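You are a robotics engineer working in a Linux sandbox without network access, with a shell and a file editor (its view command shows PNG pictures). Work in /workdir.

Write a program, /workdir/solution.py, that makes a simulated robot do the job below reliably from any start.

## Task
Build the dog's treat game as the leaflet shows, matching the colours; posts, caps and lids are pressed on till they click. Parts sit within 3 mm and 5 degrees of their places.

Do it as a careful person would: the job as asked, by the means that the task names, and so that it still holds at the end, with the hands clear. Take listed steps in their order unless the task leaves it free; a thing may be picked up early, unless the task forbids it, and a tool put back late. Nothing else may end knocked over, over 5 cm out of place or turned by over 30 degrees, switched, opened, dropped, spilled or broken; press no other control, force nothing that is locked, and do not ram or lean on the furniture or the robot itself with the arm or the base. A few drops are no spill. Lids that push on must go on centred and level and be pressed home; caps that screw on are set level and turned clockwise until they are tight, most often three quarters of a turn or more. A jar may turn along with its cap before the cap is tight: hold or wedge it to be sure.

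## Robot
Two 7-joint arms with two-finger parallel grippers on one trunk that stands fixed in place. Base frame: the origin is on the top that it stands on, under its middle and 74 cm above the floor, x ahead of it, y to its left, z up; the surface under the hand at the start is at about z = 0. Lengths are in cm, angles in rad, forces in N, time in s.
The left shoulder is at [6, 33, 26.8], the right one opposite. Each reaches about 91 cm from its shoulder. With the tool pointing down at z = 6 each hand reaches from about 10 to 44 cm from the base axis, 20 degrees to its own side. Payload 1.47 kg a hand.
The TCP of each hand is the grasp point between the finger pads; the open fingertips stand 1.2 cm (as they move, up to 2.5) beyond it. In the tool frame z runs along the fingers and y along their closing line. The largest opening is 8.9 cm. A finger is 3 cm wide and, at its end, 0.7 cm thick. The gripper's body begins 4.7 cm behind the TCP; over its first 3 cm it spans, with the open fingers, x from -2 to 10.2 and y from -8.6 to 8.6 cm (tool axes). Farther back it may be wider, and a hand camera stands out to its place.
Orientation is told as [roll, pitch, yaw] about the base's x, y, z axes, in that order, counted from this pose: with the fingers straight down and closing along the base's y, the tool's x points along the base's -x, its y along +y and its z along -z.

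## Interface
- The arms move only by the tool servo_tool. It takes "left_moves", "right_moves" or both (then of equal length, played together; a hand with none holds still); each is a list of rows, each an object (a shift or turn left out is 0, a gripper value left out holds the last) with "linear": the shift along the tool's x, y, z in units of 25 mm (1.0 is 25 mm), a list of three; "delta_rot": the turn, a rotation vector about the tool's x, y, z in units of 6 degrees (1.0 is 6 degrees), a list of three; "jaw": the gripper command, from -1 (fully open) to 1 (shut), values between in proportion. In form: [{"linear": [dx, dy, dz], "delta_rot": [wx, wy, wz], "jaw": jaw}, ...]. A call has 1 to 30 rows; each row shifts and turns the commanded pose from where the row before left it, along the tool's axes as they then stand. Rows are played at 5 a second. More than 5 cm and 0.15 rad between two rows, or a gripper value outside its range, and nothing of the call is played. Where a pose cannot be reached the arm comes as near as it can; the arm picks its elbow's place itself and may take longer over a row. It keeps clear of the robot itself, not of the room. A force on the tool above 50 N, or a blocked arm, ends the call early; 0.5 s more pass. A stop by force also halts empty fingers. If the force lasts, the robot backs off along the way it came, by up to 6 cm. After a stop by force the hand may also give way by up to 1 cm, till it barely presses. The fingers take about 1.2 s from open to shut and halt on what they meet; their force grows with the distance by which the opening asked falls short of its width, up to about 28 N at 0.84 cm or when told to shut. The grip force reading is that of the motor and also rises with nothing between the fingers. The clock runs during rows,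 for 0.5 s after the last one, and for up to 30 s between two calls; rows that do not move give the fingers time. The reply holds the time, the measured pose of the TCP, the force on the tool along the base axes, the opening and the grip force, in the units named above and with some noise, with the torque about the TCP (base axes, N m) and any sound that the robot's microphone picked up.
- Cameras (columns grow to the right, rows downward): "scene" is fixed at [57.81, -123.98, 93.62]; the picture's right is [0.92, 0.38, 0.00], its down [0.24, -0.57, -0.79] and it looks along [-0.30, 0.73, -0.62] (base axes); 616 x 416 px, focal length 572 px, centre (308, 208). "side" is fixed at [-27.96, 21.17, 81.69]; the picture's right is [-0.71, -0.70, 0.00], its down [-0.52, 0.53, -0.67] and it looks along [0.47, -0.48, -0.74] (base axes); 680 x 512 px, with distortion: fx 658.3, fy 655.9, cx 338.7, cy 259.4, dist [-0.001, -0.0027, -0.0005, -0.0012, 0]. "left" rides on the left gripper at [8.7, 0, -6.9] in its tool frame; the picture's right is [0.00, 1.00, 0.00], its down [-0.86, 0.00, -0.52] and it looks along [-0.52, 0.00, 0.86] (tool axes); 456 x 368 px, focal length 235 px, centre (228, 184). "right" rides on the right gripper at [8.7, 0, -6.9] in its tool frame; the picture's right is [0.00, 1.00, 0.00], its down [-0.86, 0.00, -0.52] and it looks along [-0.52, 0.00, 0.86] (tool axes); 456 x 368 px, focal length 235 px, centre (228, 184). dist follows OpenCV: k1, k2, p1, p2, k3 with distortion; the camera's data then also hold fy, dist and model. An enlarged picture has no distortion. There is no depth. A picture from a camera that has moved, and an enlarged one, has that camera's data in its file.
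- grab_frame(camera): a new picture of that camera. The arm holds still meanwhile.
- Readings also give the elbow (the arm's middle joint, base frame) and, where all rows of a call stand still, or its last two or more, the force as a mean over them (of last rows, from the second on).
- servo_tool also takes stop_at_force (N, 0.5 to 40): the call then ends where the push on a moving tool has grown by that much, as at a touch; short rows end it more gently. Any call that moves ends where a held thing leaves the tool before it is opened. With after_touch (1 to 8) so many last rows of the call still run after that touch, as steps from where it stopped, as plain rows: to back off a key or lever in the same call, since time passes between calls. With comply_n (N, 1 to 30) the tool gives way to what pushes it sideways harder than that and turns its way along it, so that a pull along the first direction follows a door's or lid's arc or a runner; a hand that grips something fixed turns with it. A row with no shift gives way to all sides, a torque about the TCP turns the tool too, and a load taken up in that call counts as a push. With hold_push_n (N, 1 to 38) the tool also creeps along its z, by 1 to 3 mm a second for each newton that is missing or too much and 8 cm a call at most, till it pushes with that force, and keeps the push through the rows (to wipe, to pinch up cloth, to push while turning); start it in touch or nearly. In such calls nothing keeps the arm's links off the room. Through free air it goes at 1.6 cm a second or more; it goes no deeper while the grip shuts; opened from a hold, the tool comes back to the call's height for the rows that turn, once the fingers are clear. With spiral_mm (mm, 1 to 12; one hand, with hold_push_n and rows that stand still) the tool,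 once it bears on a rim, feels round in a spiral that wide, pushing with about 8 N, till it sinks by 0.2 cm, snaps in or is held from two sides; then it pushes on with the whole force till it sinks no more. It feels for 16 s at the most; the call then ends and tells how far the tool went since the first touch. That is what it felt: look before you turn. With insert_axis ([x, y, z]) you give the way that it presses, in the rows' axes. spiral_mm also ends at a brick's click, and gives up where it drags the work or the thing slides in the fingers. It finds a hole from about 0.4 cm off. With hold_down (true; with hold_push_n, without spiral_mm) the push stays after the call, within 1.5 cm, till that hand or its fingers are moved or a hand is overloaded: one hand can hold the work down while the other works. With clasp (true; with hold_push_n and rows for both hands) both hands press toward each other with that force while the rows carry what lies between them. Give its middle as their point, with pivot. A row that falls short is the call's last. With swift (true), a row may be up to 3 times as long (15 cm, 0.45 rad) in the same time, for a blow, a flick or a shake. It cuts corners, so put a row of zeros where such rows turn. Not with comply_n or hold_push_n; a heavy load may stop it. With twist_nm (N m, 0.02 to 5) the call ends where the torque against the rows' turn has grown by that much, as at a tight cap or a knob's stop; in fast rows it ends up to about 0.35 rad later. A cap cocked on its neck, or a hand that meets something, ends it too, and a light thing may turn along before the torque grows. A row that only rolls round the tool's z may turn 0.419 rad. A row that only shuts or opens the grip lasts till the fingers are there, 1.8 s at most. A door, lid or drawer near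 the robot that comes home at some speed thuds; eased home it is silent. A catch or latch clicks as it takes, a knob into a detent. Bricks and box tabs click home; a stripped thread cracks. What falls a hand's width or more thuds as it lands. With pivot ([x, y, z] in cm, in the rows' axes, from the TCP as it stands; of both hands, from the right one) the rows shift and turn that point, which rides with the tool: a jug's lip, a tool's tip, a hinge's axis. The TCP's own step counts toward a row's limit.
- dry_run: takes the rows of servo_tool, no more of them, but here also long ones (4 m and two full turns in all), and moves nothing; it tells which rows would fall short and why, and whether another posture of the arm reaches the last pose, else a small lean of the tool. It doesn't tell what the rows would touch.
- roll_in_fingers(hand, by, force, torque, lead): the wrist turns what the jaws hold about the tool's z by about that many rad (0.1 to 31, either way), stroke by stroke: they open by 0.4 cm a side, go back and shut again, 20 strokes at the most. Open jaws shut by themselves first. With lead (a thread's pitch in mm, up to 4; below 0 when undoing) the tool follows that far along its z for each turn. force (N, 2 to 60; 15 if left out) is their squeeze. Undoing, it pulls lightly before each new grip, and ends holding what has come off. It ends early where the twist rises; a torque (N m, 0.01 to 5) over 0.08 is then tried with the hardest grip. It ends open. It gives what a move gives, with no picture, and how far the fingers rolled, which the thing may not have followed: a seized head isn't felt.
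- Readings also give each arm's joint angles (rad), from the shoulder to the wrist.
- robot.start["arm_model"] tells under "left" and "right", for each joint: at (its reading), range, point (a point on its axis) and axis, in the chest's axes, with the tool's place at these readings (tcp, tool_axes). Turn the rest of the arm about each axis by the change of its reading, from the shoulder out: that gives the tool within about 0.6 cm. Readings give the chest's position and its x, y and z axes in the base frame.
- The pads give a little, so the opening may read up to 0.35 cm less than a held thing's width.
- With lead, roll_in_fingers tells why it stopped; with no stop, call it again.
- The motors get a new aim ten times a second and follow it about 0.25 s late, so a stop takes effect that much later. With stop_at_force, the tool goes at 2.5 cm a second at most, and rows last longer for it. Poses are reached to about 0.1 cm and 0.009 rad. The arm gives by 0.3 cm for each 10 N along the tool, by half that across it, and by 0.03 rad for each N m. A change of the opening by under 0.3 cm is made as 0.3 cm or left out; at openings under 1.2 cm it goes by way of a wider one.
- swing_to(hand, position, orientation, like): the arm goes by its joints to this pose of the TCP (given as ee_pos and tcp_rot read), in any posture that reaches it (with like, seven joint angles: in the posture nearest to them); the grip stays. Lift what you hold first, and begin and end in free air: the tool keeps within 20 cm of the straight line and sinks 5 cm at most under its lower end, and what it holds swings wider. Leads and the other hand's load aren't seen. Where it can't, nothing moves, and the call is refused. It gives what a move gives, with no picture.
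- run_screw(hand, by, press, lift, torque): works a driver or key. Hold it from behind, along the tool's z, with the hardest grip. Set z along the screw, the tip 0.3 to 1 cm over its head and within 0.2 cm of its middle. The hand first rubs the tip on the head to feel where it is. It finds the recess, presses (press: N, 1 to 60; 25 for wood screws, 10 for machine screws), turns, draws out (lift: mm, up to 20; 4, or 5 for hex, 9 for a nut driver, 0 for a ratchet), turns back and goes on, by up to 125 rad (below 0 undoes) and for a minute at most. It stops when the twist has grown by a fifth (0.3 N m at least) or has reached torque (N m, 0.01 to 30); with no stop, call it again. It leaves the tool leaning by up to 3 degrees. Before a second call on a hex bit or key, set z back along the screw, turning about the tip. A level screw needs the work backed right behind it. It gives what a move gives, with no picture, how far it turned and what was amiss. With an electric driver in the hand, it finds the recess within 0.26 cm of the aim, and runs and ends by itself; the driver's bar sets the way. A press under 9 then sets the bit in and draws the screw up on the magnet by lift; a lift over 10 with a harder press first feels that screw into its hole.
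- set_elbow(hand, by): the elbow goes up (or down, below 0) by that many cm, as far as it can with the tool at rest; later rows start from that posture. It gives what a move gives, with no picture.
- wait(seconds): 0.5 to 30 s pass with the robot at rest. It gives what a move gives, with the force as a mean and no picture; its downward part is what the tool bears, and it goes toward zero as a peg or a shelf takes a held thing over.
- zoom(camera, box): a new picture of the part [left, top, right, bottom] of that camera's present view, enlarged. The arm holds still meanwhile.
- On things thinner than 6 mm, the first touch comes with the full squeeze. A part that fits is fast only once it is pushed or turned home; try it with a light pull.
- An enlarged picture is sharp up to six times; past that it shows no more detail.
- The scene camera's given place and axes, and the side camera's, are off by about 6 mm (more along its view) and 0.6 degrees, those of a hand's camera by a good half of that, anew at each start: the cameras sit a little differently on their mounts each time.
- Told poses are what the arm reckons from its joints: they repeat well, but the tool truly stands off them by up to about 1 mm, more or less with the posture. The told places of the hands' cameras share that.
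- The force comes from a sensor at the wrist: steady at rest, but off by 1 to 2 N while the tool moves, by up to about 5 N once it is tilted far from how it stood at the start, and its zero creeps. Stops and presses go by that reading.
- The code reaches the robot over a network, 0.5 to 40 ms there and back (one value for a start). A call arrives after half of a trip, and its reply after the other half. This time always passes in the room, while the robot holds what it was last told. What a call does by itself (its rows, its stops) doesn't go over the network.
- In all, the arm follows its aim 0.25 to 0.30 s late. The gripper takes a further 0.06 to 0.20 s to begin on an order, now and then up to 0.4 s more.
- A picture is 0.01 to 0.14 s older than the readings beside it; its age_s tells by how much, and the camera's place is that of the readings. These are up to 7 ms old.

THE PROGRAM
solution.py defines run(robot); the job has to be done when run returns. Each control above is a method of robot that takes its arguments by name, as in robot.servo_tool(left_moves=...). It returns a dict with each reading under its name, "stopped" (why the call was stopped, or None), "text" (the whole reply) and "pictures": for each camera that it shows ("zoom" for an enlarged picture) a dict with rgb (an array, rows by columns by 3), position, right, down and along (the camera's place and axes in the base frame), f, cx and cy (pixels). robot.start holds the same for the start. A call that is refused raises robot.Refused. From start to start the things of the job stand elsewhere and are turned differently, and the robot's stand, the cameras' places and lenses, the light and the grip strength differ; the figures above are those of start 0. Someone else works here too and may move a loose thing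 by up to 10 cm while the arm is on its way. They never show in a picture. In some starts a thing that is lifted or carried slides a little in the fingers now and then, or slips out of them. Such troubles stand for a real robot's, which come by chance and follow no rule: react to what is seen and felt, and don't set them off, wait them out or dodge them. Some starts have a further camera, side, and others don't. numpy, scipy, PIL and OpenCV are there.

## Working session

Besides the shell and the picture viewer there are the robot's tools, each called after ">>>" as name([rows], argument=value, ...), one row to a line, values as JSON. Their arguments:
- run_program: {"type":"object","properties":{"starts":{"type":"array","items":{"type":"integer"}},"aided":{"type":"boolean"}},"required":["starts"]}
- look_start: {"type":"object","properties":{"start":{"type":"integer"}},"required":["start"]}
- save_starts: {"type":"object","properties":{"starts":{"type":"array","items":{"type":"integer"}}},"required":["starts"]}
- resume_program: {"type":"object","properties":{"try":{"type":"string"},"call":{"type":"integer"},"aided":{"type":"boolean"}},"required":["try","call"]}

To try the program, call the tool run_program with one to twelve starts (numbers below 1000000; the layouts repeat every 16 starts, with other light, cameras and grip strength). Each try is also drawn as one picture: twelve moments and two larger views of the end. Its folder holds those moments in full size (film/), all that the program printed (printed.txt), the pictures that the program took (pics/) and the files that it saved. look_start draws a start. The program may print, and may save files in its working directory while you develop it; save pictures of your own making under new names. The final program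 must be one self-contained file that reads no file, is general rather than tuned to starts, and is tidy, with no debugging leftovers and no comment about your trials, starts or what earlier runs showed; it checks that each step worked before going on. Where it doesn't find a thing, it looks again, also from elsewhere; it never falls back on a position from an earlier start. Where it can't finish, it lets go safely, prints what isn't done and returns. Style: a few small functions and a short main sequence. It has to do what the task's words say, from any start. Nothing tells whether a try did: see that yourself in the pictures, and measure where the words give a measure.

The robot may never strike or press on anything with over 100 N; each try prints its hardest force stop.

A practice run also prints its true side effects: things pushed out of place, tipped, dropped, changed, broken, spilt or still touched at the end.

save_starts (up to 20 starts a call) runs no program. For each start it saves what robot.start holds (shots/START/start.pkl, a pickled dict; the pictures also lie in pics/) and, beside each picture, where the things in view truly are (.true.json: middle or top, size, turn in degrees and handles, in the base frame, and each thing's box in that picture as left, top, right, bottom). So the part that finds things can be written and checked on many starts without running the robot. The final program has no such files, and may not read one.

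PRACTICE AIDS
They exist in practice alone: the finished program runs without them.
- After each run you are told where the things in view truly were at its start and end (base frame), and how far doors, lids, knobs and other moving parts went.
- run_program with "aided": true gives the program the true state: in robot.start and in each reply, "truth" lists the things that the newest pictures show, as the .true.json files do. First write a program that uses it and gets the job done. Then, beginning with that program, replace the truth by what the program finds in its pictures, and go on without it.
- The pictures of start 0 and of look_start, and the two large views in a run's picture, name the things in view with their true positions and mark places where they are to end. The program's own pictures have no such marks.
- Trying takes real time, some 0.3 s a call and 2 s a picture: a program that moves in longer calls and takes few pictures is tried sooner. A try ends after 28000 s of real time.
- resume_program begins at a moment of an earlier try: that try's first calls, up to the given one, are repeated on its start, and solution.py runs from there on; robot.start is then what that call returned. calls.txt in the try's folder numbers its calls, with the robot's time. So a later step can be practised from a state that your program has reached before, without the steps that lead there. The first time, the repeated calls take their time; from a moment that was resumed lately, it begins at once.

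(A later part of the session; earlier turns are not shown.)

```bash
cd /workdir && cat src/d_arm.py src/e_bench.py
```

```text
# ---------------------------------------------------------------- the arms

class Trouble(Exception):
    """A step did not work; it may be tried again after a new look."""


def rows_along(poses, step, bend):
    """Rows of servo_tool that lead through the poses, in whole mm and half degrees as the arm takes them."""
    rows, now = [], poses[0]
    for a, b in zip(poses, poses[1:]):
        change = inv(a) @ b
        n = int(max(norm(change[:3, 3]) / step, norm(turn_of(change)) / bend)) + 1
        for share in np.arange(1, n + 1) / n:
            rest = inv(now) @ a @ pose(change[:3, 3] * share, turn_of(change) * share)
            way, degrees = (rest[:3, 3] * 10).round() / 10, (np.degrees(turn_of(rest)) * 2).round() / 2
            rows.append({'linear': (way / 2.5).tolist(), 'delta_rot': (degrees / 6).tolist()})
            now = now @ pose(way, np.radians(degrees))
    return rows


class Arm:
    REACH = 63.5    # from the shoulder to the wrist
    INWARD = 1.3    # how far it can swing toward the middle and stay well clear of the trunk

    def __init__(self, robot, side):
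        self.robot, self.side = robot, side
        self.sign = 1 if side == 'left' else -1
        self.shoulder = np.array([6., 33. * self.sign, 0.])
        self.mount_error, self.calibrated, self.parked, self.clicks = np.eye(4), False, False, 0
        self.load = self.held = None    # what it holds, and the pose of that in the tool's frame
        self.mishaps = []               # poses at which something went wrong
        self.beyond = []                # poses that turned out to be out of reach
        self.table_hues = [TABLE_HUE] * 2   # as expected, and then as each picture of its camera has shown it
        self.read(robot.start)

    def read(self, reply):
        def reading(name):
            return np.array(reply[f'{self.side}_{name}'])
        self.pose = pose(reading('ee_pos'), Rotation.from_euler('xyz', reading('tcp_rot')).as_rotvec()) @ turn(y=np.pi)
        self.gap, self.joints = float(reading('finger_gap')), reading('joint angles')
        self.clicks += 'snap' in reply['text']
        log_reply(self, reply)  #D

    def call(self, control, **arguments):
        """Uses one of the robot's controls; returns why it was cut short, if it was."""
        try:
            reply = getattr(self.robot, control)(**arguments)
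        except self.robot.Refused as refusal:
            raise Trouble(str(refusal)) from refusal
        self.read(reply)
        if self.load and (self.gap < 1 or 'left the tool' in str(reply['stopped'])):
            self.load.pose, self.load = pose(self.pose[:3, 3] * (1, 1, 0)), None
            raise Trouble('it slipped out of the fingers')
        if self.load:
            self.load.pose = self.pose @ self.held
        return reply['stopped']

    def play(self, rows, **options):
        self.parked = False
        for i in range(0, len(rows), 30):
            stopped = self.call('servo_tool', **{self.side + '_moves': rows[i:i + 30]}, **options)
            if stopped:
                return stopped

    def move(self, *poses, step=3.5, bend=0.13, **options):
        return self.play(rows_along([self.pose, *poses], step, bend), **options)

    def go(self, *poses, within=0.8, **options):
        """Moves through free air, and makes sure of arriving."""
        stopped = self.move(*poses, **options)
        if stopped or norm((self.pose - poses[-1])[:3, 3]) > within:
            self.fail(poses[-1], stopped or f'the {self.side} hand fell short of its aim')

    def fail(self, T, reason):
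        self.mishaps.append(T)
        raise Trouble(reason)

    def grip(self, gap):
        self.play([{'jaw': float(np.clip(1 - 2 * gap / 8.9, -1, 1))}])

    def look(self):
        self.call('wait', seconds=0.6)
        picture = self.robot.grab_frame(camera=self.side)['pictures'][self.side]
        self.table_hues.append(commonest_hue(picture['rgb']))
        return View(picture, self)

    def zoom(self, view, points, margin=0.8):
        """An enlarged picture of these points; view is the camera's present one."""
        uv = np.clip(view.project(points), 0, view.size)
        span = np.ptp(uv, axis=0) + 2 * margin * view.scale(points.mean(0))
        size = view.size * np.clip((span / view.size).max(), 0.2, 1)
        corner = np.clip((uv.min(0) + uv.max(0) - size) / 2, 0, view.size - size)
        reply = self.robot.zoom(camera=self.side, box=[int(v) for v in (*corner, *(corner + size))])
        return View(reply['pictures']['zoom'], self)

    def polar(self, T):
        """Radius, azimuth and height about the shoulder; the wrist's twist; the fingers' lean."""
        x, y, z = T[:3, 3] - self.shoulder
        azimuth = np.arctan2(y, x)
        R = turn(z=-azimuth) @ T @ turn(x=np.pi)
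        axis = np.cross((0, 0, 1), R[:3, 2])
        lean = axis * np.arccos(np.clip(R[2, 2], -1, 1)) / max(norm(axis), 1e-9)
        return np.r_[np.hypot(x, y), azimuth, z, turn_of(turn(*-lean) @ R)[2], lean[:2]]

    def from_polar(self, radius, azimuth, z, twist=0., lean_x=0., lean_y=0.):
        return (pose(self.shoulder, (0, 0, azimuth)) @ pose((radius, 0, z), (lean_x, lean_y, 0))
                @ turn(z=twist) @ turn(x=np.pi))

    def clear_of_trunk(self, azimuth, margin=0.):
        return self.sign * np.clip(self.sign * azimuth, margin - self.INWARD, 2)

    def wrist(self, T):
        """The pose of the wrist's middle joint for this pose of the tool; it turns about its y."""
        W = T @ shift(z=-24.7)
        return W @ turn(z=heading_of((self.shoulder - W[:3, 3])[:2] @ W[:2, :3])) @ shift(x=7.6)

    def stretch(self, T):
        """How far out and how far up from the shoulder the wrist then is."""
        x, y, z = moved(turn(z=-heading_of(T[:3, 3] - self.shoulder)), self.wrist(T)[:3, 3] - self.shoulder)
        return np.sign(x) * np.hypot(x, y), z - 26.8

    def headroom(self, T):
        """How far the hand can rise from this pose."""
        out, up = self.stretch(T)
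        return np.sqrt(max(self.REACH ** 2 - out ** 2, 0)) - up

    def strain(self, T):
        """A cost for poses that twist the wrist, stretch the arm, or fold it till the elbow must swing aside."""
        (out, up), twist = self.stretch(T), self.polar(T)[3]
        swing = np.interp(np.hypot(out, up), (10.3, 12, 15), (0.6, 0.35, 0))
        x, y, _ = moved(T, [(0, 0, -8), (9, 0, -9)]).T     # the hand's body and its camera
        from_columns = min(np.hypot(x - self.shoulder[0], abs(y) - abs(self.shoulder[1])) - (13.8, 10))
        if (out < 7 or np.hypot(out, up) < 10.3 or abs(twist) + swing > 2.75 or self.headroom(T) < 15
                or from_columns < 0 or any(unlike(T, old) < 0.4 for old in self.beyond)):
            return np.inf
        mishaps = sum(max(0, 2 - unlike(T, old)) for old in self.mishaps)
        return 0.2 * twist ** 2 + 10 * swing + max(0, out - 48) / 10 + 3 * max(0, 1.5 - from_columns) + 4 * mishaps

    def arc(self, start, goal, height):
        """Poses that lead up to height, or as near as the arm can, round the shoulder and down to goal."""
        a, b = self.polar(start), self.polar(goal)
        if start is self.pose:
            wound = self.sign * self.joints[6]
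            a[3] = wound + wrap(a[3] - wound)
        a[2], b[2] = max(a[2], height), max(b[2], height)
        poses = [self.from_polar(*v) for v in np.linspace(a, b, 9)]
        return [shift(z=min(0, self.headroom(T))) @ T for T in poses] + [goal]

    def rise(self, height):
        """Lifts the hand to that height, or as near as it reaches; slantwise if the other arm is in the way."""
        def missing(height):
            return min(height - self.pose[2, 3], self.headroom(self.pose))

        if missing(height) > 0.5:
            self.move(shift(z=missing(height)) @ self.pose)
        if missing(min(height, 26)) > 2:
            way = moved(turn(z=self.polar(self.pose)[1]), (-0.5, 0, 1)) * missing(height)
            self.go(shift(*way) @ self.pose, within=2, stop_at_force=6)

    def travel(self, goal, height=32., **options):
        if abs(self.joints[2]) > 0.4:
            self.raise_elbow()
        self.rise(height)
        self.go(*self.arc(self.pose, goal, height), **options)

    def reaches(self, poses):
        rows = rows_along([self.pose, *poses], step=100, bend=3)
        try:
            text = self.robot.dry_run(**{self.side + '_moves': rows})['text']  #D
            if 'every row is in reach' not in text: log('   dry', len(rows), text[:700])  #D
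            return 'every row is in reach' in text  #D
            return 'every row is in reach' in self.robot.dry_run(**{self.side + '_moves': rows})['text']
        except self.robot.Refused:
            return False

    def raise_elbow(self):
        self.call('set_elbow', hand=self.side, by=30)

    def untangle(self):
        """Swings back to the plain posture if the upper arm or the wrist has turned over and there is a way."""
        for azimuth in (self.clear_of_trunk(self.polar(self.pose)[1]), 0.):
            if max(abs(self.joints[[2, 4]])) > 1.7:
                with suppress(Trouble):
                    self.call('swing_to', hand=self.side, position=self.from_polar(38, azimuth, 42)[:3, 3].tolist(),
                              orientation=[0, 0, wrap(azimuth + np.pi)], like=[azimuth, -0.3, 0, 1.6, 0, 1.9, 0])

    def park(self, away_from):
        spots = [self.from_polar(28, azimuth * self.sign, 45) for azimuth in (0.25, 0.7, 1.2)]
        self.travel(next((T for T in spots if norm((T[:3, 3] - away_from)[:2]) > 36), spots[-1]), height=42)
        self.parked = True


# ---------------------------------------------------------------- what stands where

CLASH = 40.     # the cost of a pose in which the hand would touch another thing


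class Bench:
    """The arms, the kit as last seen, and the pictures that show which space is free."""

    def __init__(self, robot):
        self.robot = robot
        self.arms = [Arm(robot, side) for side in ('left', 'right')]
        self.arm = self.arms[0]     # the one in use
        self.board, self.parts = Thing('board', 'wood'), parts_in_order()
        self.overviews = []

    def others(self, thing):
        return [other for other in (self.board, *self.parts) if other is not thing and other.pose is not None]

    def seat(self, part):
        return self.board.pose @ part.place

    def in_place(self, part, shift_limit, turn_limit):
        errors = [inv(T) @ part.pose @ shift(*part.middle) for T in alike(part, self.seat(part))]
        error = min(errors, key=lambda T: norm(turn_of(T)))
        log('error', part, error[:3, 3] - part.middle, np.degrees(turn_of(error)))  #D
        return (norm(error[:3, 3] - part.middle) < shift_limit
                and norm(turn_of(error)[:3 if part.kind.symmetry else 2]) < turn_limit)

    def use(self, arm):
        for other in self.arms:
            if other is not arm and not other.parked:
                self.arm = other
                other.park(self.board.centre())
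        self.arm = arm
        return arm

    def overview(self, point, aside=0.):
        """A picture of that spot from high above, from so far to the side."""
        def cost(arm):
            distance = arm.polar(pose(point))[0]
            return 0.2 * abs(distance - 36) + max(0, distance - 58) + 8 * arm.parked

        arm = self.use(min(self.arms, key=cost))
        distance, bearing = arm.polar(pose(point))[:2]
        radius, lean = (np.interp(distance, (15, 30, 52, 72), v) for v in ((33, 37, 44, 60), (-0.1, 0.05, 0.45, 0.5)))
        azimuth = arm.clear_of_trunk(bearing, abs(aside) / (radius + 6)) + aside / (radius + 6)
        sideways = distance * np.sin(bearing - azimuth) / 80
        arm.travel(arm.from_polar(radius, azimuth, 36, 0, sideways, -lean), 36, within=np.inf)
        return arm.look()

    def close_ups(self, points):
        """Enlarged pictures of these points from two sides."""
        return [self.arm.zoom(view, points) for view in (self.overview(points.mean(0), aside) for aside in (-17, 17))]

    def fit_board(self, views, spread=ON_TABLE, **options):
        """Finds the board anew near where it was, with the posts and caps that are fast on it."""
        board = self.board
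        board.pose = before = pose((*board.pose[:2, 3], 0), (0, 0, heading_of(board.pose[:, 0])))
        riders = [part for part in self.parts if part.clicked and part.name != 'lid']
        share = fit(board, views, self.others(board), spread, riders=riders, **options)
        log_fit(self, board, views, share)  #D
        if share < 0.55:
            board.pose = before
        return share >= 0.55

    def look_at_board(self):
        view = self.overview(self.board.centre())
        if not self.fit_board([view], spread=ROUGHLY, reach=2):
            self.board.pose = next(search(self.board, [view], [], self.board.centre(), 25), self.board.pose)
            if not self.fit_board([view], spread=ROUGHLY, reach=2):
                raise Trouble('the board was not made out')
        return view

    def calibrate(self, arm):
        """Finds how the hand's camera sits on its mount, from pictures of the board."""
        arm.grip(0)
        views = []
        for x, twist in ((-8, -1.5), (8, -1.5), (0, 0), (8, 1.5), (-8, 1.5)):
            spot = self.board.pose @ shift(x, 2, BOARD_TOP)
            radius, azimuth = arm.polar(spot)[:2]
            arm.travel(arm.from_polar(min(radius, 62), azimuth, 21, twist), 21 if views else 32, within=np.inf)
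            views.append(arm.look())
            views.append(arm.zoom(views[-1], moved(spot, square(5, 0))))
        if not self.fit_board(views, spread=(1, 1, 0.01, 0.001, 0.001, 0.1), reach=1.2,
                              camera_spread=(0.4, 0.4, 0.4, 0.01, 0.01, 0.01)):
            arm.mount_error = np.eye(4)
            raise Trouble('the board is not where it was')
        arm.calibrated = True
        log('mount', arm.mount_error[:3, 3], np.degrees(turn_of(arm.mount_error)))  #D

    def find(self, part, views, around, radius, rests=(np.eye(4),), least=0.45):
        """Looks for a loose part where it was, or near by in one of these rests; else it keeps its old pose."""
        before, others = part.pose, self.others(part)
        starts = [] if before is None else [before]
        starts += [T @ turn(z=yaw) for rest in rests for T in search(part, views, others, around, radius, rest)
                   for yaw in ((0, 0.5, -0.5) if part.name == 'post' and T[2, 2] > 0.9 else (0,))]
        views = [view for view in views if view.arm.calibrated] or views
        share = fit_best(part, starts, views, others, at_rest(part))
        log('find', part, share, None if part.pose is None else part.centre())  #D
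        if share < least:
            part.pose = before
        return share >= least

    def update_others(self, part, view):
        """Notes where the other loose parts in this view are now; they may have been moved or knocked over."""
        for other in self.others(part)[1:]:
            if not other.base and view.sees(other.points()) > 0.8 and not self.find(other, [view], other.centre(), 12):
                self.find(other, [view], other.centre(), 18, other.rests(), least=0.75)

    def unseen(self, points):
        """Which of these points no overview showed to be free."""
        return sum(sample(view.free, view.project(points)) for view in self.overviews) < 0.5

    def rooms(self, points, part, within=3):
        """Yields the room that is left between these points and each other thing near them."""
        for other in self.others(part):
            radius = norm(other.corners - other.middle, axis=1).max()
            near = points[norm(points - other.centre(), axis=1) < radius + within]
            if len(near):
                yield outside(other.hull(), near).max(1).min()

    def room(self, points, part):
        """The room between these points and the nearest other thing, or the robot's body."""
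        return min([room_to_body(points), *self.rooms(points, part, within=10)])

    def crowding(self, arm, T, gap, part):
        """A cost for how near the hand and wrist come to other things, and to space that was not seen to be free."""
        points = np.vstack([moved(T, hand_points(gap)), moved(arm.wrist(T), WRIST_POINTS)])
        if points[:, 2].min() < 0.1:
            return np.inf
        cost = sum(2 * max(0, 1.5 - room) ** 2 + CLASH * (room < 0.2) for room in self.rooms(points, part))
        to_body, to_other_arm = room_to_body(points), norm((points - arm.shoulder * (1, -1, 1))[:, :2], axis=1).min()
        cost += 3 * max(0, 1.5 - to_body) ** 2 + CLASH * (to_body < -1) + 4 * max(0, 14.5 - to_other_arm)
        points = points[::3]
        unknown = self.unseen(points) & self.unseen(points * (1, 1, 0)) & (points[:, 2] < 30)
        return cost + min(CLASH, 3 * unknown.sum())


def find_board(bench):
    """Looks out from both hands and from the fixed cameras, turning further till the board shows."""
    robot, board, views = bench.robot, bench.board, []
    for arm in bench.arms:
        arm.rise(34)
        arm.grip(0)
    for azimuth in (0, 0.6, -0.4):
        for bench.arm in bench.arms:
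            bench.arm.travel(bench.arm.from_polar(33, azimuth * bench.arm.sign, 45, 0, 0, -0.54), 42)
            bench.arm.raise_elbow()
            views.append(bench.arm.look())
        views += [View(robot.grab_frame(camera=name)['pictures'][name])
                  for name in ('scene', 'side') if name in robot.start['pictures']]
        board.pose = next(search(board, views, [], np.array([35, 0, 0]), 75, least=0.35), None)
        if board.pose is not None:
            return views
    raise Trouble('the board was not found')


def survey(bench):
    """Finds the board and the parts round it."""
    views = find_board(bench)
    views += [bench.overview(moved(bench.board.pose, (x, -4, 0))) for x in (28, -28)]
    views.append(bench.look_at_board())
    bench.calibrate(bench.arm)
    for part in bench.parts:
        bench.find(part, [view for view in views if view.arm], bench.board.centre(), 60)
    for view in views:
        table = cv2.morphologyEx(view.maps['table'], cv2.MORPH_OPEN, np.ones((5, 5)))
        view.free = np.maximum(table, cv2.dilate(np.float32(view.paint(bench.others(None)) > 0), np.ones((7, 7))))
    bench.overviews = views


def examine(bench, part, view):
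    """Makes out from two more sides how the part lies that was glimpsed in this view."""
    views = [view] + bench.close_ups(part.centre() + square(norm(part.corners - part.middle, axis=1).max() + 3, -3, 3))
    others, starts = bench.others(part), [part.pose]
    for rest in part.rests():
        starts += list(search(part, views, others, part.centre(), 6, rest, np.arange(0, 15, 0.9)))[:1]
    starts += [T @ turn(x=lean) for T in starts[1:] for lean in (0.35, -0.35) if part.name != 'tube']
    fit_best(part, starts, views, others, ANYHOW, reach=1.2)
    share = fit(part, views, others, ANYHOW)
    orient(part, views[1:])
    log_fit(bench, part, views, share, part.pose)  #D
    part.settle()
    return share > 0.45


def locate(bench, part):
    """Looks for a part that may lie anywhere and anyhow: first where it was, then round the board."""
    bench.arm.grip(0)
    bench.look_at_board()
    part.rest_on(None)
    last = bench.seat(part) if part.pose is None else part.pose
    ring = moved(bench.board.pose, np.vstack([(0, 0, 0), lathe((28, 0), n=6), lathe((50, 0), n=8)]))
    ring = ring[~bench.unseen(ring)]
    for spot in [last[:3, 3] * (1, 1, 0), *sorted(ring, key=lambda spot: norm(spot - last[:3, 3]))]:
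        view, others = bench.overview(spot), bench.others(part)
        starts = [T for rest in part.rests() for T in search(part, [view], others, spot, 35, rest, (0, BOARD_TOP, 14))]
        if (fit_best(part, [bench.seat(part), *starts], [view], others, ON_TABLE) > 0.3
                and examine(bench, part, view)):
            break
    else:
        part.pose = last
        raise Trouble('it was not found')
    bench.update_others(part, view)
    if bench.in_place(part, *((2, np.inf) if part.clicked else (0.5, 0.1))):
        part.rest_on(bench.board)
    else:
        part.clicked = False
```

```bash
cd /workdir && cat src/f_plan.py
```

```text
# ---------------------------------------------------------------- planning

@dataclass
class Plan:
    arm: Arm
    grasp: np.ndarray       # the tool's pose at the part
    release: np.ndarray     # the tool's pose at the part's new place
    move: str               # 'build' it in, 'stand' it on the table, or 'push' or 'drag' it into the open


def width_of(part):
    """A cup is taken by its knob while it stands, else by its rim."""
    return 5. if part.name == 'cup' and not part.upright() else part.kind.width


def tilt_of(up):
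    """The tilt of the hand at which this direction in the tool's frame points up."""
    return np.arctan2(up[0], -up[2])


def lowest_tip(T, gap):
    return moved(T, box(*finger_boxes(gap)[0]))[:, 2].min()


def grasps(part):
    """Yields poses of the tool that take the part, each with a cost."""
    frame, width, grips = part.pose, width_of(part), [part.kind.grip]
    if not part.upright():
        grips = {'post': (9., 4.), 'tube': (7.8, 2.3)}.get(part.name, [0.25])[:1 if frame[2, 2] < -0.7 else 2]
    if frame[2, 2] < -0.7 and part.name != 'cup':
        frame = frame @ shift(z=part.height) @ turn(x=np.pi)
    if part.name in ('post', 'cap'):
        yaws = np.arange(0, 2 * np.pi, np.pi / 2)
    elif part.name == 'tube' and part.upright():
        yaws = [half + off for half in (0, np.pi) for off in (0, 0.3, -0.3)]
    else:
        yaws = np.arange(0, 2 * np.pi, np.pi / 6) + (heading_of(frame[2]) if abs(frame[2, 2]) < 0.99 else 0)
    for grip, yaw, tilt in product(grips, yaws, (0, 0.15, -0.15, 0.3, -0.3, 0.45, -0.52, 0.6, 0.75, 0.9, 1.05)):
        T = frame @ turn(z=yaw) @ hand_pose((0, 0, 0), 0)
        angle = wrap(tilt - tilt_of(T[2]))
        if abs(T[2, 1]) > 0.45 or abs(angle) > 2.2:
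            continue
        tips = (1.2 * np.sin(angle), 0, grip + 1.4 * abs(np.sin(angle)) + max(0, -np.cos(angle)))
        T = frame @ turn(z=yaw) @ hand_pose(tips, 0, angle) @ shift(z=-tip_depth(width))
        T = shift(z=max(0, part.lowest() + 0.25 - lowest_tip(T, width))) @ T
        askew = abs(np.sin(2 * yaw)) if part.name == 'tube' and part.upright() else 0
        yield T, 10 * abs(tilt) + 10 * abs(T[2, 1]) + 2 * askew + 0.5 * (grips[0] - grip)


def before(grasp):
    return grasp @ shift(z=-9)


def into_game(bench, part, grasp):
    """The poses of the tool that put the part, so grasped, in its place, each with a cost."""
    held = inv(grasp) @ part.pose
    if not part.upright() or abs(tilt_of(held[:, 2])) > part.kind.most_tilt:
        return []
    return [(T @ inv(held), 0) for T in alike(part, bench.seat(part))]


def free_places(bench, part, arm):
    """The best few places on the table where the hand has room to tilt far both ways, each with a cost."""
    seat, places = bench.seat(part)[:3, 3], []
    builder = min(bench.arms, key=lambda other: norm(other.shoulder - seat))
    for radius, azimuth in product((36, 42, 49), arm.sign * np.arange(-arm.INWARD, 1.7, 0.14)):
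        spot = arm.from_polar(radius, azimuth, 0)[:3, 3]
        room = bench.room(spot + [(0, 0, 1)], part)
        if room > 5 and not bench.unseen(spot + lathe((0, 0), (4, 0), (8, 0), n=8)).any():
            cost = (max(0, 10 - room) + 0.05 * norm(spot - part.centre()) + 0.05 * norm(spot - seat)
                    + max(0, norm(spot - builder.shoulder) - 56))
            for twist in (1.3, -1.3, 0)[:3 if radius > 45 else 2]:
                place = arm.from_polar(radius, azimuth, 0, twist)
                tilted = [shift(z=3) @ place @ turn(y=tilt) for tilt in (-0.52, 1.05)]
                more = sum(arm.strain(T) + bench.crowding(arm, T, 7, part) for T in tilted)
                places.append((place, cost + more + abs(twist)))
    return sorted(places, key=lambda place: place[1])[:8]


def onto_table(part, grasp, places):
    """Yields poses of the tool that set the part down, turned toward upright as far as the hand can, with costs."""
    held, now = inv(grasp) @ part.pose, tilt_of(grasp[2])
    needed = wrap(tilt_of(held[:, 2]) - now)
    for turned in (needed, 0, np.pi / 2, -np.pi / 2):
        tilt, left = now + turned, abs(wrap(needed - turned))
        T = hand_pose((0, 0, 0), 0, tilt)
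        height = -moved(T @ held, part.corners)[:, 2].min()
        fall = max(0, 0.15 - height - lowest_tip(T, width_of(part)))
        facing = turn(z=np.pi * (wrap(needed - turned) < -0.5))     # so that the next turn goes the roomy way
        if -1.1 < tilt < 1.1 and fall < 0.8 and (turned == needed or left < abs(needed) + 0.01 > 0.5):
            for place, cost in places:
                release = shift(z=height + fall) @ place @ facing @ turn(y=tilt)
                yield release, cost + 12 * left + 5 * fall + 2 * abs(tilt)


def best_lift(bench, part, move, limit, settled):
    """The way to lift the part with the most room and the least strain; once settled, the hand would rather stay."""
    if room_to_body(part.points() * (1, 1, 0) + (0, 0, 9.7)) < 0 and limit < np.inf:     # it is under the plate
        return None
    takes = [(cost + arm.strain(T) + 3 * arm.parked - 10 * (settled and unlike(arm.pose, before(T)) < 1), arm, T)
             for T, cost in grasps(part) for arm in bench.arms]
    places = lru_cache(lambda arm: free_places(bench, part, arm))
    best, least, width = None, np.inf, width_of(part)
    for cost, arm, grasp in sorted(takes, key=lambda take: take[0]):
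        if cost < min(least, limit):
            cost += max(bench.crowding(arm, T, width + 2, part) for T in (grasp, before(grasp)))
        if cost < min(least, limit):
            releases = into_game(bench, part, grasp) if move == 'build' else onto_table(part, grasp, places(arm))
            for release, more in releases:
                total = cost + more + arm.strain(release)
                if total < least:
                    total += bench.crowding(arm, release, width + 1, part)
                if total < least:
                    best, least = Plan(arm, grasp, release, move), total
    if best: best.total = least  #D
    return best


def free_ways(bench, part):
    """Yields shifts that take the part past the other things to where a hand can grip it, each with a cost."""
    points = part.points() + (0, 0, 0.4 if part.lowest() < 1.5 else 1.2)    # it may lie in a well
    plain = [(T, cost) for T, cost in grasps(part) if cost < 5]
    for bearing, length in product(np.arange(0, 2 * np.pi, np.pi / 8), (3.5, 7, 13)):
        way = moved(turn(z=bearing), (length, 0, 0))
        if bench.room(np.vstack([points + way * share for share in np.linspace(0.2, 1, 8)]), part) > 0:
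            spot, footprint = (part.centre() + way) * (1, 1, 0), (points + way) * (1, 1, 0) + (0, 0, 1)
            unknown = bench.unseen(np.vstack([spot + lathe((4, 0), (8, 0), n=8), spot - way / 2 + square(3, 0)]))
            there = [(shift(*way) @ T, cost) for T, cost in plain]
            taking = min([CLASH] + [cost + arm.strain(T) + bench.crowding(arm, T, width_of(part) + 2, part)
                                    for (T, cost), arm in product(there, bench.arms) if arm.strain(T) < CLASH])
            cramped = 4 * max(0, 6 - bench.room(footprint, part)) + 3 * max(0, 10 - room_to_body(footprint))
            yield way, taking + cramped + 3 * unknown.sum() + 0.3 * length


def touches(part, way):
    """Yields poses of the shut fingertips behind the part or one of its ends, or on its top if that is low."""
    ahead, middle, low, top = way / norm(way), part.centre() * (1, 1, 0), part.lowest(), part.points()[:, 2].max()
    end = part.pose[:3, 2] * (1, 1, 0) * (part.height / 2 - 1.5)
    tips = [('drag', middle + (0, 0, top + 0.5), 5)] if top - low < 4.2 else []
    for side, z in product((0, 1, -1) if norm(np.cross(ahead, end)) > 2.5 else (0,), (low + 0.7, BOARD_TOP + 0.4)):
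        line = middle + side * end + (0, 0, z) - np.outer(np.arange(9, 0, -0.1), ahead)
        gaps = outside(part.hull(), line).max(1)
        if low < z < top - 0.7 and gaps.min() < 0:
            tips += [('push', line[np.argmax(gaps < gap)], 10 * abs(side)) for gap in (1.4, 2.3)]
    for (move, tip, cost), yaw, tilt in product(tips, np.arange(0, 2 * np.pi, np.pi / 4), (0, 0.3, 0.6)):
        T = hand_pose(tip + (0, 0, 1.5 * np.sin(tilt)), heading_of(way) + yaw, tilt) @ shift(z=-tip_depth(0))
        yield move, T, cost + 10 * tilt + 3 * abs(np.sin(2 * yaw))


def best_slide(bench, part):
    """The best way to get the part into the open without taking hold of it."""
    slides = [(cost + more + 3 * arm.parked, Plan(arm, T, shift(*way) @ T, move))
              for way, cost in free_ways(bench, part) for move, T, more in touches(part, way) for arm in bench.arms]
    best, least = None, np.inf
    for cost, plan in sorted(slides, key=lambda slide: slide[0]):
        arm, poses = plan.arm, [before(plan.grasp), *np.linspace(plan.grasp, plan.release, 9)]
        if cost < least and outside(part.hull(), moved(plan.grasp, hand_points(0))).max(1).min() > 0.3:
            cost += arm.strain(plan.grasp) + arm.strain(plan.release)
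            if cost < least and all(bench.crowding(arm, T, 0, part) < min(CLASH / 2, least - cost) for T in poses):
                best, least = plan, cost + max(bench.crowding(arm, T, 0, part) for T in poses)
    if best: best.total = least  #D
    return best


def plan_move(bench, part, settled):
    """Plans to take the part to its place; failing that, to stand it on a better spot or to slide it to one."""
    for move, limit in (('build', CLASH), ('stand', CLASH), ('slide', CLASH), ('build', np.inf), ('stand', np.inf)):
        for _ in range(8):
            plan = best_slide(bench, part) if move == 'slide' else best_lift(bench, part, move, limit, settled)
            if not plan:
                break
            arm = bench.use(plan.arm)
            there = [*arm.arc(arm.pose, before(plan.grasp), 32), plan.grasp]
            down = [shift(z=z) @ plan.release for z in (12, 9, 6, 3, 0)]
            onward = down[::-1] if move == 'slide' else arm.arc(plan.grasp, down[0], 26) + down[1:]
            if arm.reaches(there + onward):
                log('plan', part, arm.side, plan.total, plan.move, arm.polar(plan.grasp), arm.polar(plan.release))  #D
                return plan
            arm.beyond.append(plan.release if arm.reaches(there) else plan.grasp)
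            log('no reach', arm.side, plan.total, arm.polar(plan.grasp), arm.polar(plan.release), arm.beyond[-1] is plan.grasp)  #D
    raise Trouble('no hand can move it')
```

```bash
cd /workdir && cat src/g_steps.py; cat dev/lg.sh dev/lib.py dev/x14.py dev/x13.py dev/build.py dev/sub.py
```

```text
# ---------------------------------------------------------------- the steps

LEAN = 0.11     # of a part as its first edge goes in


def aim(bench, part):
    """Brings an open hand over the part and returns a plan that rests on a close look at it."""
    plan = plan_move(bench, part, settled=False)
    for _ in range(4):
        arm = plan.arm
        if plan.move in ('push', 'drag'):
            return plan
        if plan.move == 'build' and not arm.calibrated:
            bench.calibrate(arm)
        arm.grip(width_of(part) + 2)
        arm.travel(before(plan.grasp))
        view = arm.look()
        if not bench.find(part, [view], part.centre(), 13):
            raise Trouble('it is not where it was')
        bench.update_others(part, view)
        close = arm.zoom(view, moved(part.pose, part.corners))
        share = fit(part, [close], bench.others(part), at_rest(part), reach=0.4)
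        orient(part, [close])
        part.settle()
        log_fit(bench, part, [close], share)  #D
        plan = plan_move(bench, part, settled=True)
        if share > 0.4 and plan.arm is arm and unlike(arm.pose, before(plan.grasp)) < 1:
            return plan
    raise Trouble('it was not made out')


def pick(bench, part, plan):
    """Takes the part, if a last look still shows it between the fingers, and lifts it a little."""
    arm, width, expected = plan.arm, width_of(part), part.pose
    arm.grip(width + 2)
    arm.go(before(plan.grasp))
    arm.go(plan.grasp @ shift(z=-4), stop_at_force=6)
    share = fit(part, [arm.look()], bench.others(part), ON_TABLE)
    change, part.pose = norm(part.centre() - moved(expected, part.middle)), expected
    log('last look', share, change)  #D
    if share < 0.3 or change > 0.6:
        raise Trouble('it is not where it was')
    arm.go(plan.grasp, step=0.5, stop_at_force=5)
    arm.grip(0)
    if abs(arm.gap - width) > 0.45:
        arm.fail(plan.grasp, f'the fingers closed to {arm.gap:.1f} cm')
    held, part.taken_from = inv(arm.pose) @ part.pose, part.pose
    arm.load, arm.held = part, shift(y=-moved(held, (0, 0, inv(held)[2, 3]))[1]) @ held
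    if arm.move(shift(z=3) @ arm.pose, step=1, stop_at_force=8):
        arm.load = None
        arm.fail(plan.grasp, 'it is stuck')


def carry(bench, part, goal):
    """Carries the part just high enough to clear the kit, and higher where the way was not seen to be free."""
    arm = bench.arm
    height = 17 + norm(moved(arm.held, part.corners), axis=1).max()
    if any(bench.crowding(arm, T, part.kind.width, part) > 1 for T in arm.arc(arm.pose, goal, height)[:-1]):
        height = 33
    log('carry', height)  #D
    arm.travel(goal, height)


def let_go(arm, room):
    arm.load = None
    arm.grip(arm.gap + room)
    arm.go(arm.pose @ shift(z=-4), shift(z=4) @ arm.pose @ shift(z=-4.5), step=2, within=np.inf)


def set_down(bench, part, release):
    arm = bench.arm
    carry(bench, part, shift(z=9) @ release)
    arm.raise_elbow()
    arm.go(shift(z=3) @ release, step=2, stop_at_force=6)
    arm.move(shift(z=-0.3) @ release, step=0.25, stop_at_force=2.5)
    log('set down', (arm.pose - release)[:3, 3], arm.joints)  #D
    part.pose = release @ arm.held
    part.settle(0.7)
    let_go(arm, 1.6)


def mate_of(bench, part):
    """The post that a cap goes on, or the tube that a lid goes on."""
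    name = {'cap': 'post', 'lid': 'tube'}.get(part.name)
    return next((other for other in bench.parts if other.name == name and other.place[0, 3] == part.place[0, 3]), None)


def sight(bench, part):
    """From above its place, measures how the part lies in the hand and where exactly it has to go."""
    arm, mate = bench.arm, mate_of(bench, part)
    view = arm.look()
    slid = [shift(z=-way) @ part.pose for way in np.arange(0, part.height - part.kind.grip, 0.8)]
    close = arm.zoom(view, np.vstack([moved(T, part.corners) for T in slid]))
    spread = ROLLS_IN_HAND if part.name == 'tube' else IN_HAND
    share = fit_best(part, slid, [close], bench.others(part), spread, axes=arm.pose)
    if part.name == 'post':
        orient(part, [close])
    log_fit(bench, part, [close], share, inv(arm.pose) @ part.pose, arm.held)  #D
    if share < 0.4 or not part.upright():
        raise Trouble('it was not made out in the hand')
    arm.held = inv(arm.pose) @ part.pose
    below = arm.zoom(view, moved(bench.seat(part), square(3, part.kind.depth)))
    if not bench.fit_board([view, below], spread=(1, 1, 0.1, 0.003, 0.003, 0.1)):
        raise Trouble('the board is not where it was')
    if part.name in ('post', 'cup'):
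        fit(bench.board, [below], bench.others(bench.board), (0.2, 0.2, 0.01, 0.001, 0.001, 0.001), 0.2)
        log_fit(bench, bench.board, [below], 0.)  #D
    seat = bench.seat(part)
    if mate:
        share = fit(mate, [below], bench.others(mate), (0.3, 0.3, 0.03, 0.02, 0.003, 0.01), 0.4, seat)
        log_fit(bench, mate, [below], share, inv(bench.seat(mate)) @ mate.pose)  #D
        if share > 0.4:
            seat[:2, 3] = moved(mate.pose, (0, 0, mate.height))[:2]
    return seat


def leaning(part, seat, held, way, lean, aside, height):
    """The tool's pose with the part's edge on that side so far beside and above where it goes in."""
    edge, aside = shift(*way * abs(part.kind.edge)), way * aside * np.sign(part.kind.edge)
    return (seat @ edge @ shift(*aside) @ shift(z=part.kind.depth + height)
            @ turn(*np.cross((0, 0, 1), way) * lean) @ inv(held @ edge))


def ways_to_lean(bench, part, seat, held):
    """The sides to which the part can lean as it goes in; first the one with the most room and the least strain."""
    arm, ways = bench.arm, lathe((1, 0), n=8)
    inward = 1 if arm.stretch(seat @ inv(held))[0] > 35 else -1

    def cost(way):
        T = leaning(part, seat, held, way, LEAN, 0, 1)
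        return (min(CLASH, arm.strain(T)) + bench.crowding(arm, T, arm.gap, part)
                + 0.3 * inward * norm(moved(seat, way) - arm.shoulder))

    return sorted({'cup': ways, 'lid': ways[::4]}.get(part.name, ways[1::2]), key=cost)


def insert(bench, part, seat, attempt):
    """Dips one edge of the leaning part in, draws it against the wall, rights it and lowers it."""
    arm, kind, held = bench.arm, part.kind, bench.arm.held
    if kind.symmetry:
        seat = max(alike(part, seat), key=lambda T: np.trace(T.T[:3, :3] @ (arm.pose @ held)[:3, :3]))
    else:
        held = held @ turn(z=heading_of((inv(arm.pose @ held) @ seat)[:, 0]))
    way, lean = ways_to_lean(bench, part, seat, held)[attempt % 2], LEAN * bool(kind.edge)
    start, wall, dip = (-0.4, 0.25, -0.45 - 0.07 * part.height) if attempt else (-0.25, 0.18, -0.45)
    at = partial(leaning, part, seat, held, way)

    def height():
        return moved(inv(seat) @ arm.pose @ held, way * abs(kind.edge))[2] - kind.depth

    def where(what):  #D
        T = inv(seat @ shift(*way * abs(kind.edge)) @ shift(z=kind.depth)) @ arm.pose @ held @ shift(*way * abs(kind.edge))  #D
        log(what, way, T[:3, 3] * 10, np.degrees(turn_of(T)))  #D
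    arm.go(at(0, 0, height()), at(0, 0, 4), at(lean, start, 2), step=2)
    arm.go(at(lean, start, 0.5), step=0.5, stop_at_force=10)
    where('over')  #D
    if kind.edge:
        arm.move(at(lean, start, dip), step=0.1, stop_at_force=3)
        where('dipped')  #D
        dip = height()
        arm.move(at(lean, wall, dip), at(0, wall, dip), step=0.1, bend=0.02, stop_at_force=10)
        where('righted')  #D
    arm.move(at(0, 0, min(height(), 0.5) - 0.1), at(0, 0, -kind.depth - 0.4), step=0.2,
             stop_at_force=15 if kind.press_gap else 4)
    where('lowered')  #D
    return height() < min(-0.5 * kind.depth, 0.6 - kind.depth)


def put_in(bench, part, release):
    """Brings the held part to its place in the game."""
    arm, clicks = bench.arm, bench.arm.clicks
    back = release[:3, 2] / release[2, 2] if part.kind.press_gap else np.array([0, 0, 1])
    above = shift(*back * part.kind.hover) @ shift(z=part.kind.depth) @ release
    carry(bench, part, above)
    for attempt in range(4):
        if insert(bench, part, sight(bench, part), attempt):
            part.rest_on(bench.board)
            let_go(arm, 1.2)
            part.clicked = arm.clicks > clicks
            return
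        arm.go(shift(z=above[2, 3] - arm.pose[2, 3]) @ arm.pose, above, step=2)
        arm.call('wait', seconds=4)     # a tube that was touched swings for a while
    arm.fail(release, 'it did not go in')


def press_home(bench, part):
    """Presses on the part with the fingertips, harder each time, till it clicks."""
    arm, gap, clicks = bench.arm, part.kind.press_gap, bench.arm.clicks
    top = np.r_[moved(part.pose, (0, 0, part.height))[:2], part.kind.seat + part.height]
    row = heading_of(bench.board.pose[:, 0])
    quarter = np.pi / 2 * round(wrap(heading_of(arm.pose[:, 0]) - row) / (np.pi / 2))
    home = hand_pose(top + (0, 0, tip_depth(gap)), row + quarter)
    arm.grip(gap)
    arm.travel(shift(z=2) @ home, arm.pose[2, 3])
    for force in (22, 32, 40):
        arm.move(shift(z=-1.8) @ home, step=0.2, stop_at_force=force)
        log('pressed', force, arm.pose[2, 3] - home[2, 3], arm.clicks - clicks)  #D
        if arm.clicks > clicks:
            break
    arm.go(shift(z=6) @ home, step=2, within=np.inf)
    part.presses += 1
    part.clicked = arm.clicks > clicks


def seen_in_place(bench, part, views):
    part.pose = seat = min(alike(part, bench.seat(part)), key=lambda T: norm(T - part.pose))
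    share = fit(part, views, bench.others(part), SEATED, reach=0.4)
    log_fit(bench, part, views, share)  #D
    good, part.pose = share > 0.5 and bench.in_place(part, 0.5, np.radians(5)), seat
    return good


def slide(bench, part, plan):
    """Pushes or drags the part into the open with the shut fingertips, and sees where it has got to."""
    arm = plan.arm
    arm.grip(0)
    arm.travel(before(plan.grasp))
    arm.go(plan.grasp, step=0.5, stop_at_force=5)
    if plan.move == 'drag':
        rows = [{}] * 9 + rows_along([arm.pose, plan.release], step=0.7, bend=0.1)
        arm.play(rows, hold_push_n=6, insert_axis=(-arm.pose[2, :3]).tolist())
    else:
        arm.move(plan.release, step=0.5, stop_at_force=8)
    log('slid', (arm.pose - plan.release)[:3, 3])  #D
    part.pose = shift(*(arm.pose - plan.grasp)[:2, 3]) @ part.pose
    withdraw(bench)
    locate(bench, part)


def move_on(bench, part):
    """Takes the part to its place, or one step nearer to that."""
    plan = aim(bench, part)
    if plan.move != 'build':
        plan.arm.mishaps.append(plan.grasp)     # so that a move that did not help is not made again
    if plan.move in ('push', 'drag'):
        return slide(bench, part, plan)
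    pick(bench, part, plan)
    (put_in if plan.move == 'build' else set_down)(bench, part, plan.release)


def make_room(bench, part):
    """If the part cannot go straight to its place, first builds in its neighbours of the same step that can."""
    def ready(part):
        return not part.base and best_lift(bench, part, 'build', CLASH, settled=False)

    for other in bench.others(part):
        if other.name == part.name:
            now, then = (norm((T[:3, 3] - part.centre())[:2]) for T in (other.pose, bench.seat(other)))
            if now < 16 < then and not ready(part) and ready(other):
                persist(bench, build_in, other)


def build_in(bench, part):
    """Puts the part in its place, presses it home and checks it there."""
    log('=====', part)  #D
    if not part.base:
        make_room(bench, part)
    for _ in range(6):
        if not part.base:
            move_on(bench, part)
    if not part.base:
        raise Trouble('it did not stand up')
    if part.kind.press_gap and not part.clicked:
        press_home(bench, part)
    arm = bench.arm
    view = arm.look()
    bench.fit_board([view])
    if not seen_in_place(bench, part, [arm.zoom(view, moved(bench.seat(part), part.corners))]):
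        raise Trouble('it does not sit in its place')
    if part.kind.press_gap and not part.clicked:
        if part.presses < 3:
            raise Trouble('it did not click')
        print(f'{part}: it is pressed right down, but no click was heard')
    arm.rise(26)
    arm.raise_elbow()
    part.done = True


def withdraw(bench):
    """After trouble: lifts the hand clear, and puts back what it still holds."""
    arm = bench.arm
    arm.call('wait', seconds=1.5)
    if not arm.load and 0.5 < arm.gap < 7:
        arm.grip(arm.gap + 1.5)
    if arm.pose[2, 3] < 28:
        arm.move(arm.pose @ shift(z=0 if arm.load else -4), step=2)
        arm.rise(31)
    arm.untangle()
    arm.raise_elbow()
    if arm.load:
        part = arm.load
        releases = [(part.taken_from @ inv(arm.held), -10), *onto_table(part, arm.pose, free_places(bench, part, arm))]
        set_down(bench, part, min(releases, key=lambda release: release[1] + arm.strain(release[0]))[0])


def persist(bench, step, part=None, tries=12):
    """Does the step, starting afresh after any trouble; tells whether it got done."""
    for arm in bench.arms:
        arm.mishaps, arm.beyond = [], []
    for attempt in range(tries + 1):
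        try:
            if attempt:
                withdraw(bench)
            if attempt < tries:
                if part and (attempt or part.pose is None or not part.upright()):
                    locate(bench, part)
                step(bench, part) if part else step(bench)
                return True
        except (Trouble, bench.robot.Refused) as trouble:
            print(f'{part or "the kit"}: {trouble}')
            log_trouble(bench, part, trouble)  #D
    return False


def check(bench):
    """Takes a last look from two sides, and marks as lost what has left its place."""
    bench.arm.grip(0)
    bench.look_at_board()
    views = bench.close_ups(moved(bench.board.pose, box((-14.5, 14.5), (-8.5, 8.5), (0, 14))))
    bench.fit_board(views)
    lost = [part for part in bench.parts if part.name not in ('post', 'tube') and not seen_in_place(bench, part, views)]
    log('out of place', *lost)  #D
    for part in lost:
        part.base, part.local, part.done = None, None, False


def clear_hands(bench):
    bench.use(bench.arm).park(bench.board.centre())


def run(robot):
    bench = Bench(robot)
    if persist(bench, survey, tries=3):
        for _ in range(3):
            if not all(part.done or persist(bench, build_in, part) for part in bench.parts):
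                break
            persist(bench, check, tries=2)
            if all(part.done for part in bench.parts):
                break
        persist(bench, clear_hands, tries=2)
    missing = [str(part) for part in bench.parts if not part.done]
    print('Not done: ' + ', '.join(missing) if missing else 'The game is built.')
#!/bin/bash
cut -c1-${2:-190} runs/$1/log.txt | grep -v '^   search\|^find\|^orient\|^error\|^over\|^dipped\|^righted\|^lowered\|board 0\.\|^mount\|^carry\|^   dry 11' | sed -E 's/; another posture.*//; s/ hand would fall short: row [0-9, ]*\(row [0-9]+//; s/ +/ /g'
import sys,os,glob,json,time
sys.path.insert(0,'/workdir/dev')
from util import load, truth
exec(''.join(open(f).read() for f in sorted(glob.glob('/workdir/src/*.py'))))
np.set_printoptions(precision=2,suppress=True,linewidth=160)
def yaw_of(T): return np.degrees(np.arctan2(T[1,0],T[0,0]))
def draw(view,things,sc=2,others=()):
    im=cv2.resize(np.clip(view.rgb,0,255).astype(np.uint8)[...,::-1],None,fx=sc,fy=sc,interpolation=cv2.INTER_CUBIC).copy()
    things=[t for t in things if t.pose is not None]
    for t in things:
        for c,P,n in view.outline(t,[o for o in [*things,*others] if o is not t]):
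            for u in view.project(moved(t.pose,P)): cv2.circle(im,tuple(np.round((u+0.5)*sc-0.5).astype(int)),1 if sc>1.5 else 0,(255,0,255),-1)
    return im
def tile(ims,cols,out='dev/a.png'):
    H=max(i.shape[0] for i in ims);W=max(i.shape[1] for i in ims)
    M=np.zeros(((len(ims)+cols-1)//cols*H,cols*W,3),np.uint8)
    for k,i in enumerate(ims): M[k//cols*H:k//cols*H+i.shape[0],k%cols*W:k%cols*W+i.shape[1]]=i
    cv2.imwrite(out,M)
def log(*a): print(*[f'{x:.2f}' if isinstance(x,(float,np.floating)) else x for x in a])
def load_bench(f):
    import pickle
    d=pickle.load(open(f,'rb')); b=object.__new__(Bench); b.board,b.parts=Thing('board','wood'),parts_in_order(); b.board.pose=d['board']
    for p,(T,base,c) in zip(b.parts,d['parts']):
        p.base=b.board if base else None; p.clicked=c
        if T is not None: p.pose=T
    b.arms=[]
    for a in d['arms']:
        x=object.__new__(Arm); x.table_hues=[TABLE_HUE]; vars(x).update(a); x.beyond=[]; b.arms.append(x)
    b.arm=b.arms[1]; b.overviews=[]
    for v in d['views']:
        x=object.__new__(View); vars(x).update(v); x.arm={'left':b.arms[0],'right':b.arms[1],None:None}[v['side']]
        x.free=np.float32(np.unpackbits(v['free'])[:np.prod(v['size'])].reshape(v['size'][::-1])); b.overviews.append(x)
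    return b,(b.parts[d['part']] if d['part'] is not None else None),d['truth']
MOUNT=pose((8.7,0,-6.9),Rotation.from_matrix(np.array([[0,1,0],[-0.857,0,-0.515],[-0.515,0,0.857]]).T).as_rotvec())
def load_view(b,f,gap=0.,wide=None):
    p=load(f); w=load(wide) if wide else p
    arm=b.arms[0 if 'left' in (wide or f) else 1]; arm.pose=camera_pose(w)@inv(MOUNT); arm.gap=gap
    return View(p,arm)
# practice only: opens the fingers in mid-carry
CHANCE=dict(post=0.15,tube=0.5,cap=0.35,lid=0.4,cup=0.35)
_carry=carry; _done=set(); _rng=[None]
def carry(bench,part,goal):
    if _rng[0] is None: _rng[0]=np.random.default_rng(int(abs(bench.robot.start['pictures']['scene']['position'][0])*1000)+SEED)
    rng=_rng[0]; arm=bench.arm
    if id(part) not in _done:
        _done.add(id(part))
        if rng.random()<CHANCE[part.name]:
            poses=arm.arc(arm.pose,goal,17+norm(moved(arm.held,part.corners),axis=1).max())
            rows=rows_along([arm.pose,*poses],3.5,0.13)
            n=int(rng.integers(0,max(2,len(rows)))); rows=(rows+[{}]*3)[:n+2]; rows[n]=dict(rows[n],jaw=float(1-2*(arm.gap+1.5)/8.9))
            arm.load=None; arm.play(rows); arm.call('wait',seconds=0.5); arm.grip(0)
            log('DROP',part,n,arm.pose[:3,3]); part.pose=pose(arm.pose[:3,3]*(1,1,0))
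            raise Trouble('test drop')
    _carry(bench,part,goal)
def run(robot):
    bench = Bench(robot)
    persist(bench, survey, tries=3)
    for part in bench.parts[:BUILT]:
        part.pose = bench.seat(part); part.rest_on(bench.board); part.clicked = bool(part.kind.press_gap); part.done = True
    print('posts done:', all(part.done or persist(bench, build_in, part) for part in bench.parts[:NPARTS]))
import sys,glob
s=''.join(open(f).read() for f in sorted(glob.glob('/workdir/src/*.py')))
if 'final' in sys.argv: s=''.join(l for l in s.splitlines(True) if not l.rstrip().endswith('#D'))
else: s+=open('/workdir/dev/debug.py').read()
for f in sys.argv[1:]:
    if f.endswith('.py'): s+='\n\n'+open(f).read()
open('/workdir/solution.py','w').write(s); compile(s,'solution.py','exec'); print(len(s.splitlines()),'lines')
def sub(f,*pairs):
    f='/workdir/src/'+f
    s=open(f).read()
    for a,b in pairs:
        assert s.count(a)==1,(f,a,s.count(a))
        s=s.replace(a,b)
    open(f,'w').write(s)
def between(f,a,b,new):
    f='/workdir/src/'+f
    s=open(f).read(); i=s.index(a); j=s.index(b,i) if b else len(s)
    open(f,'w').write(s[:i]+new+s[j:])

def rep(f,a,b): sub(f+'.py',(a,b))
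```

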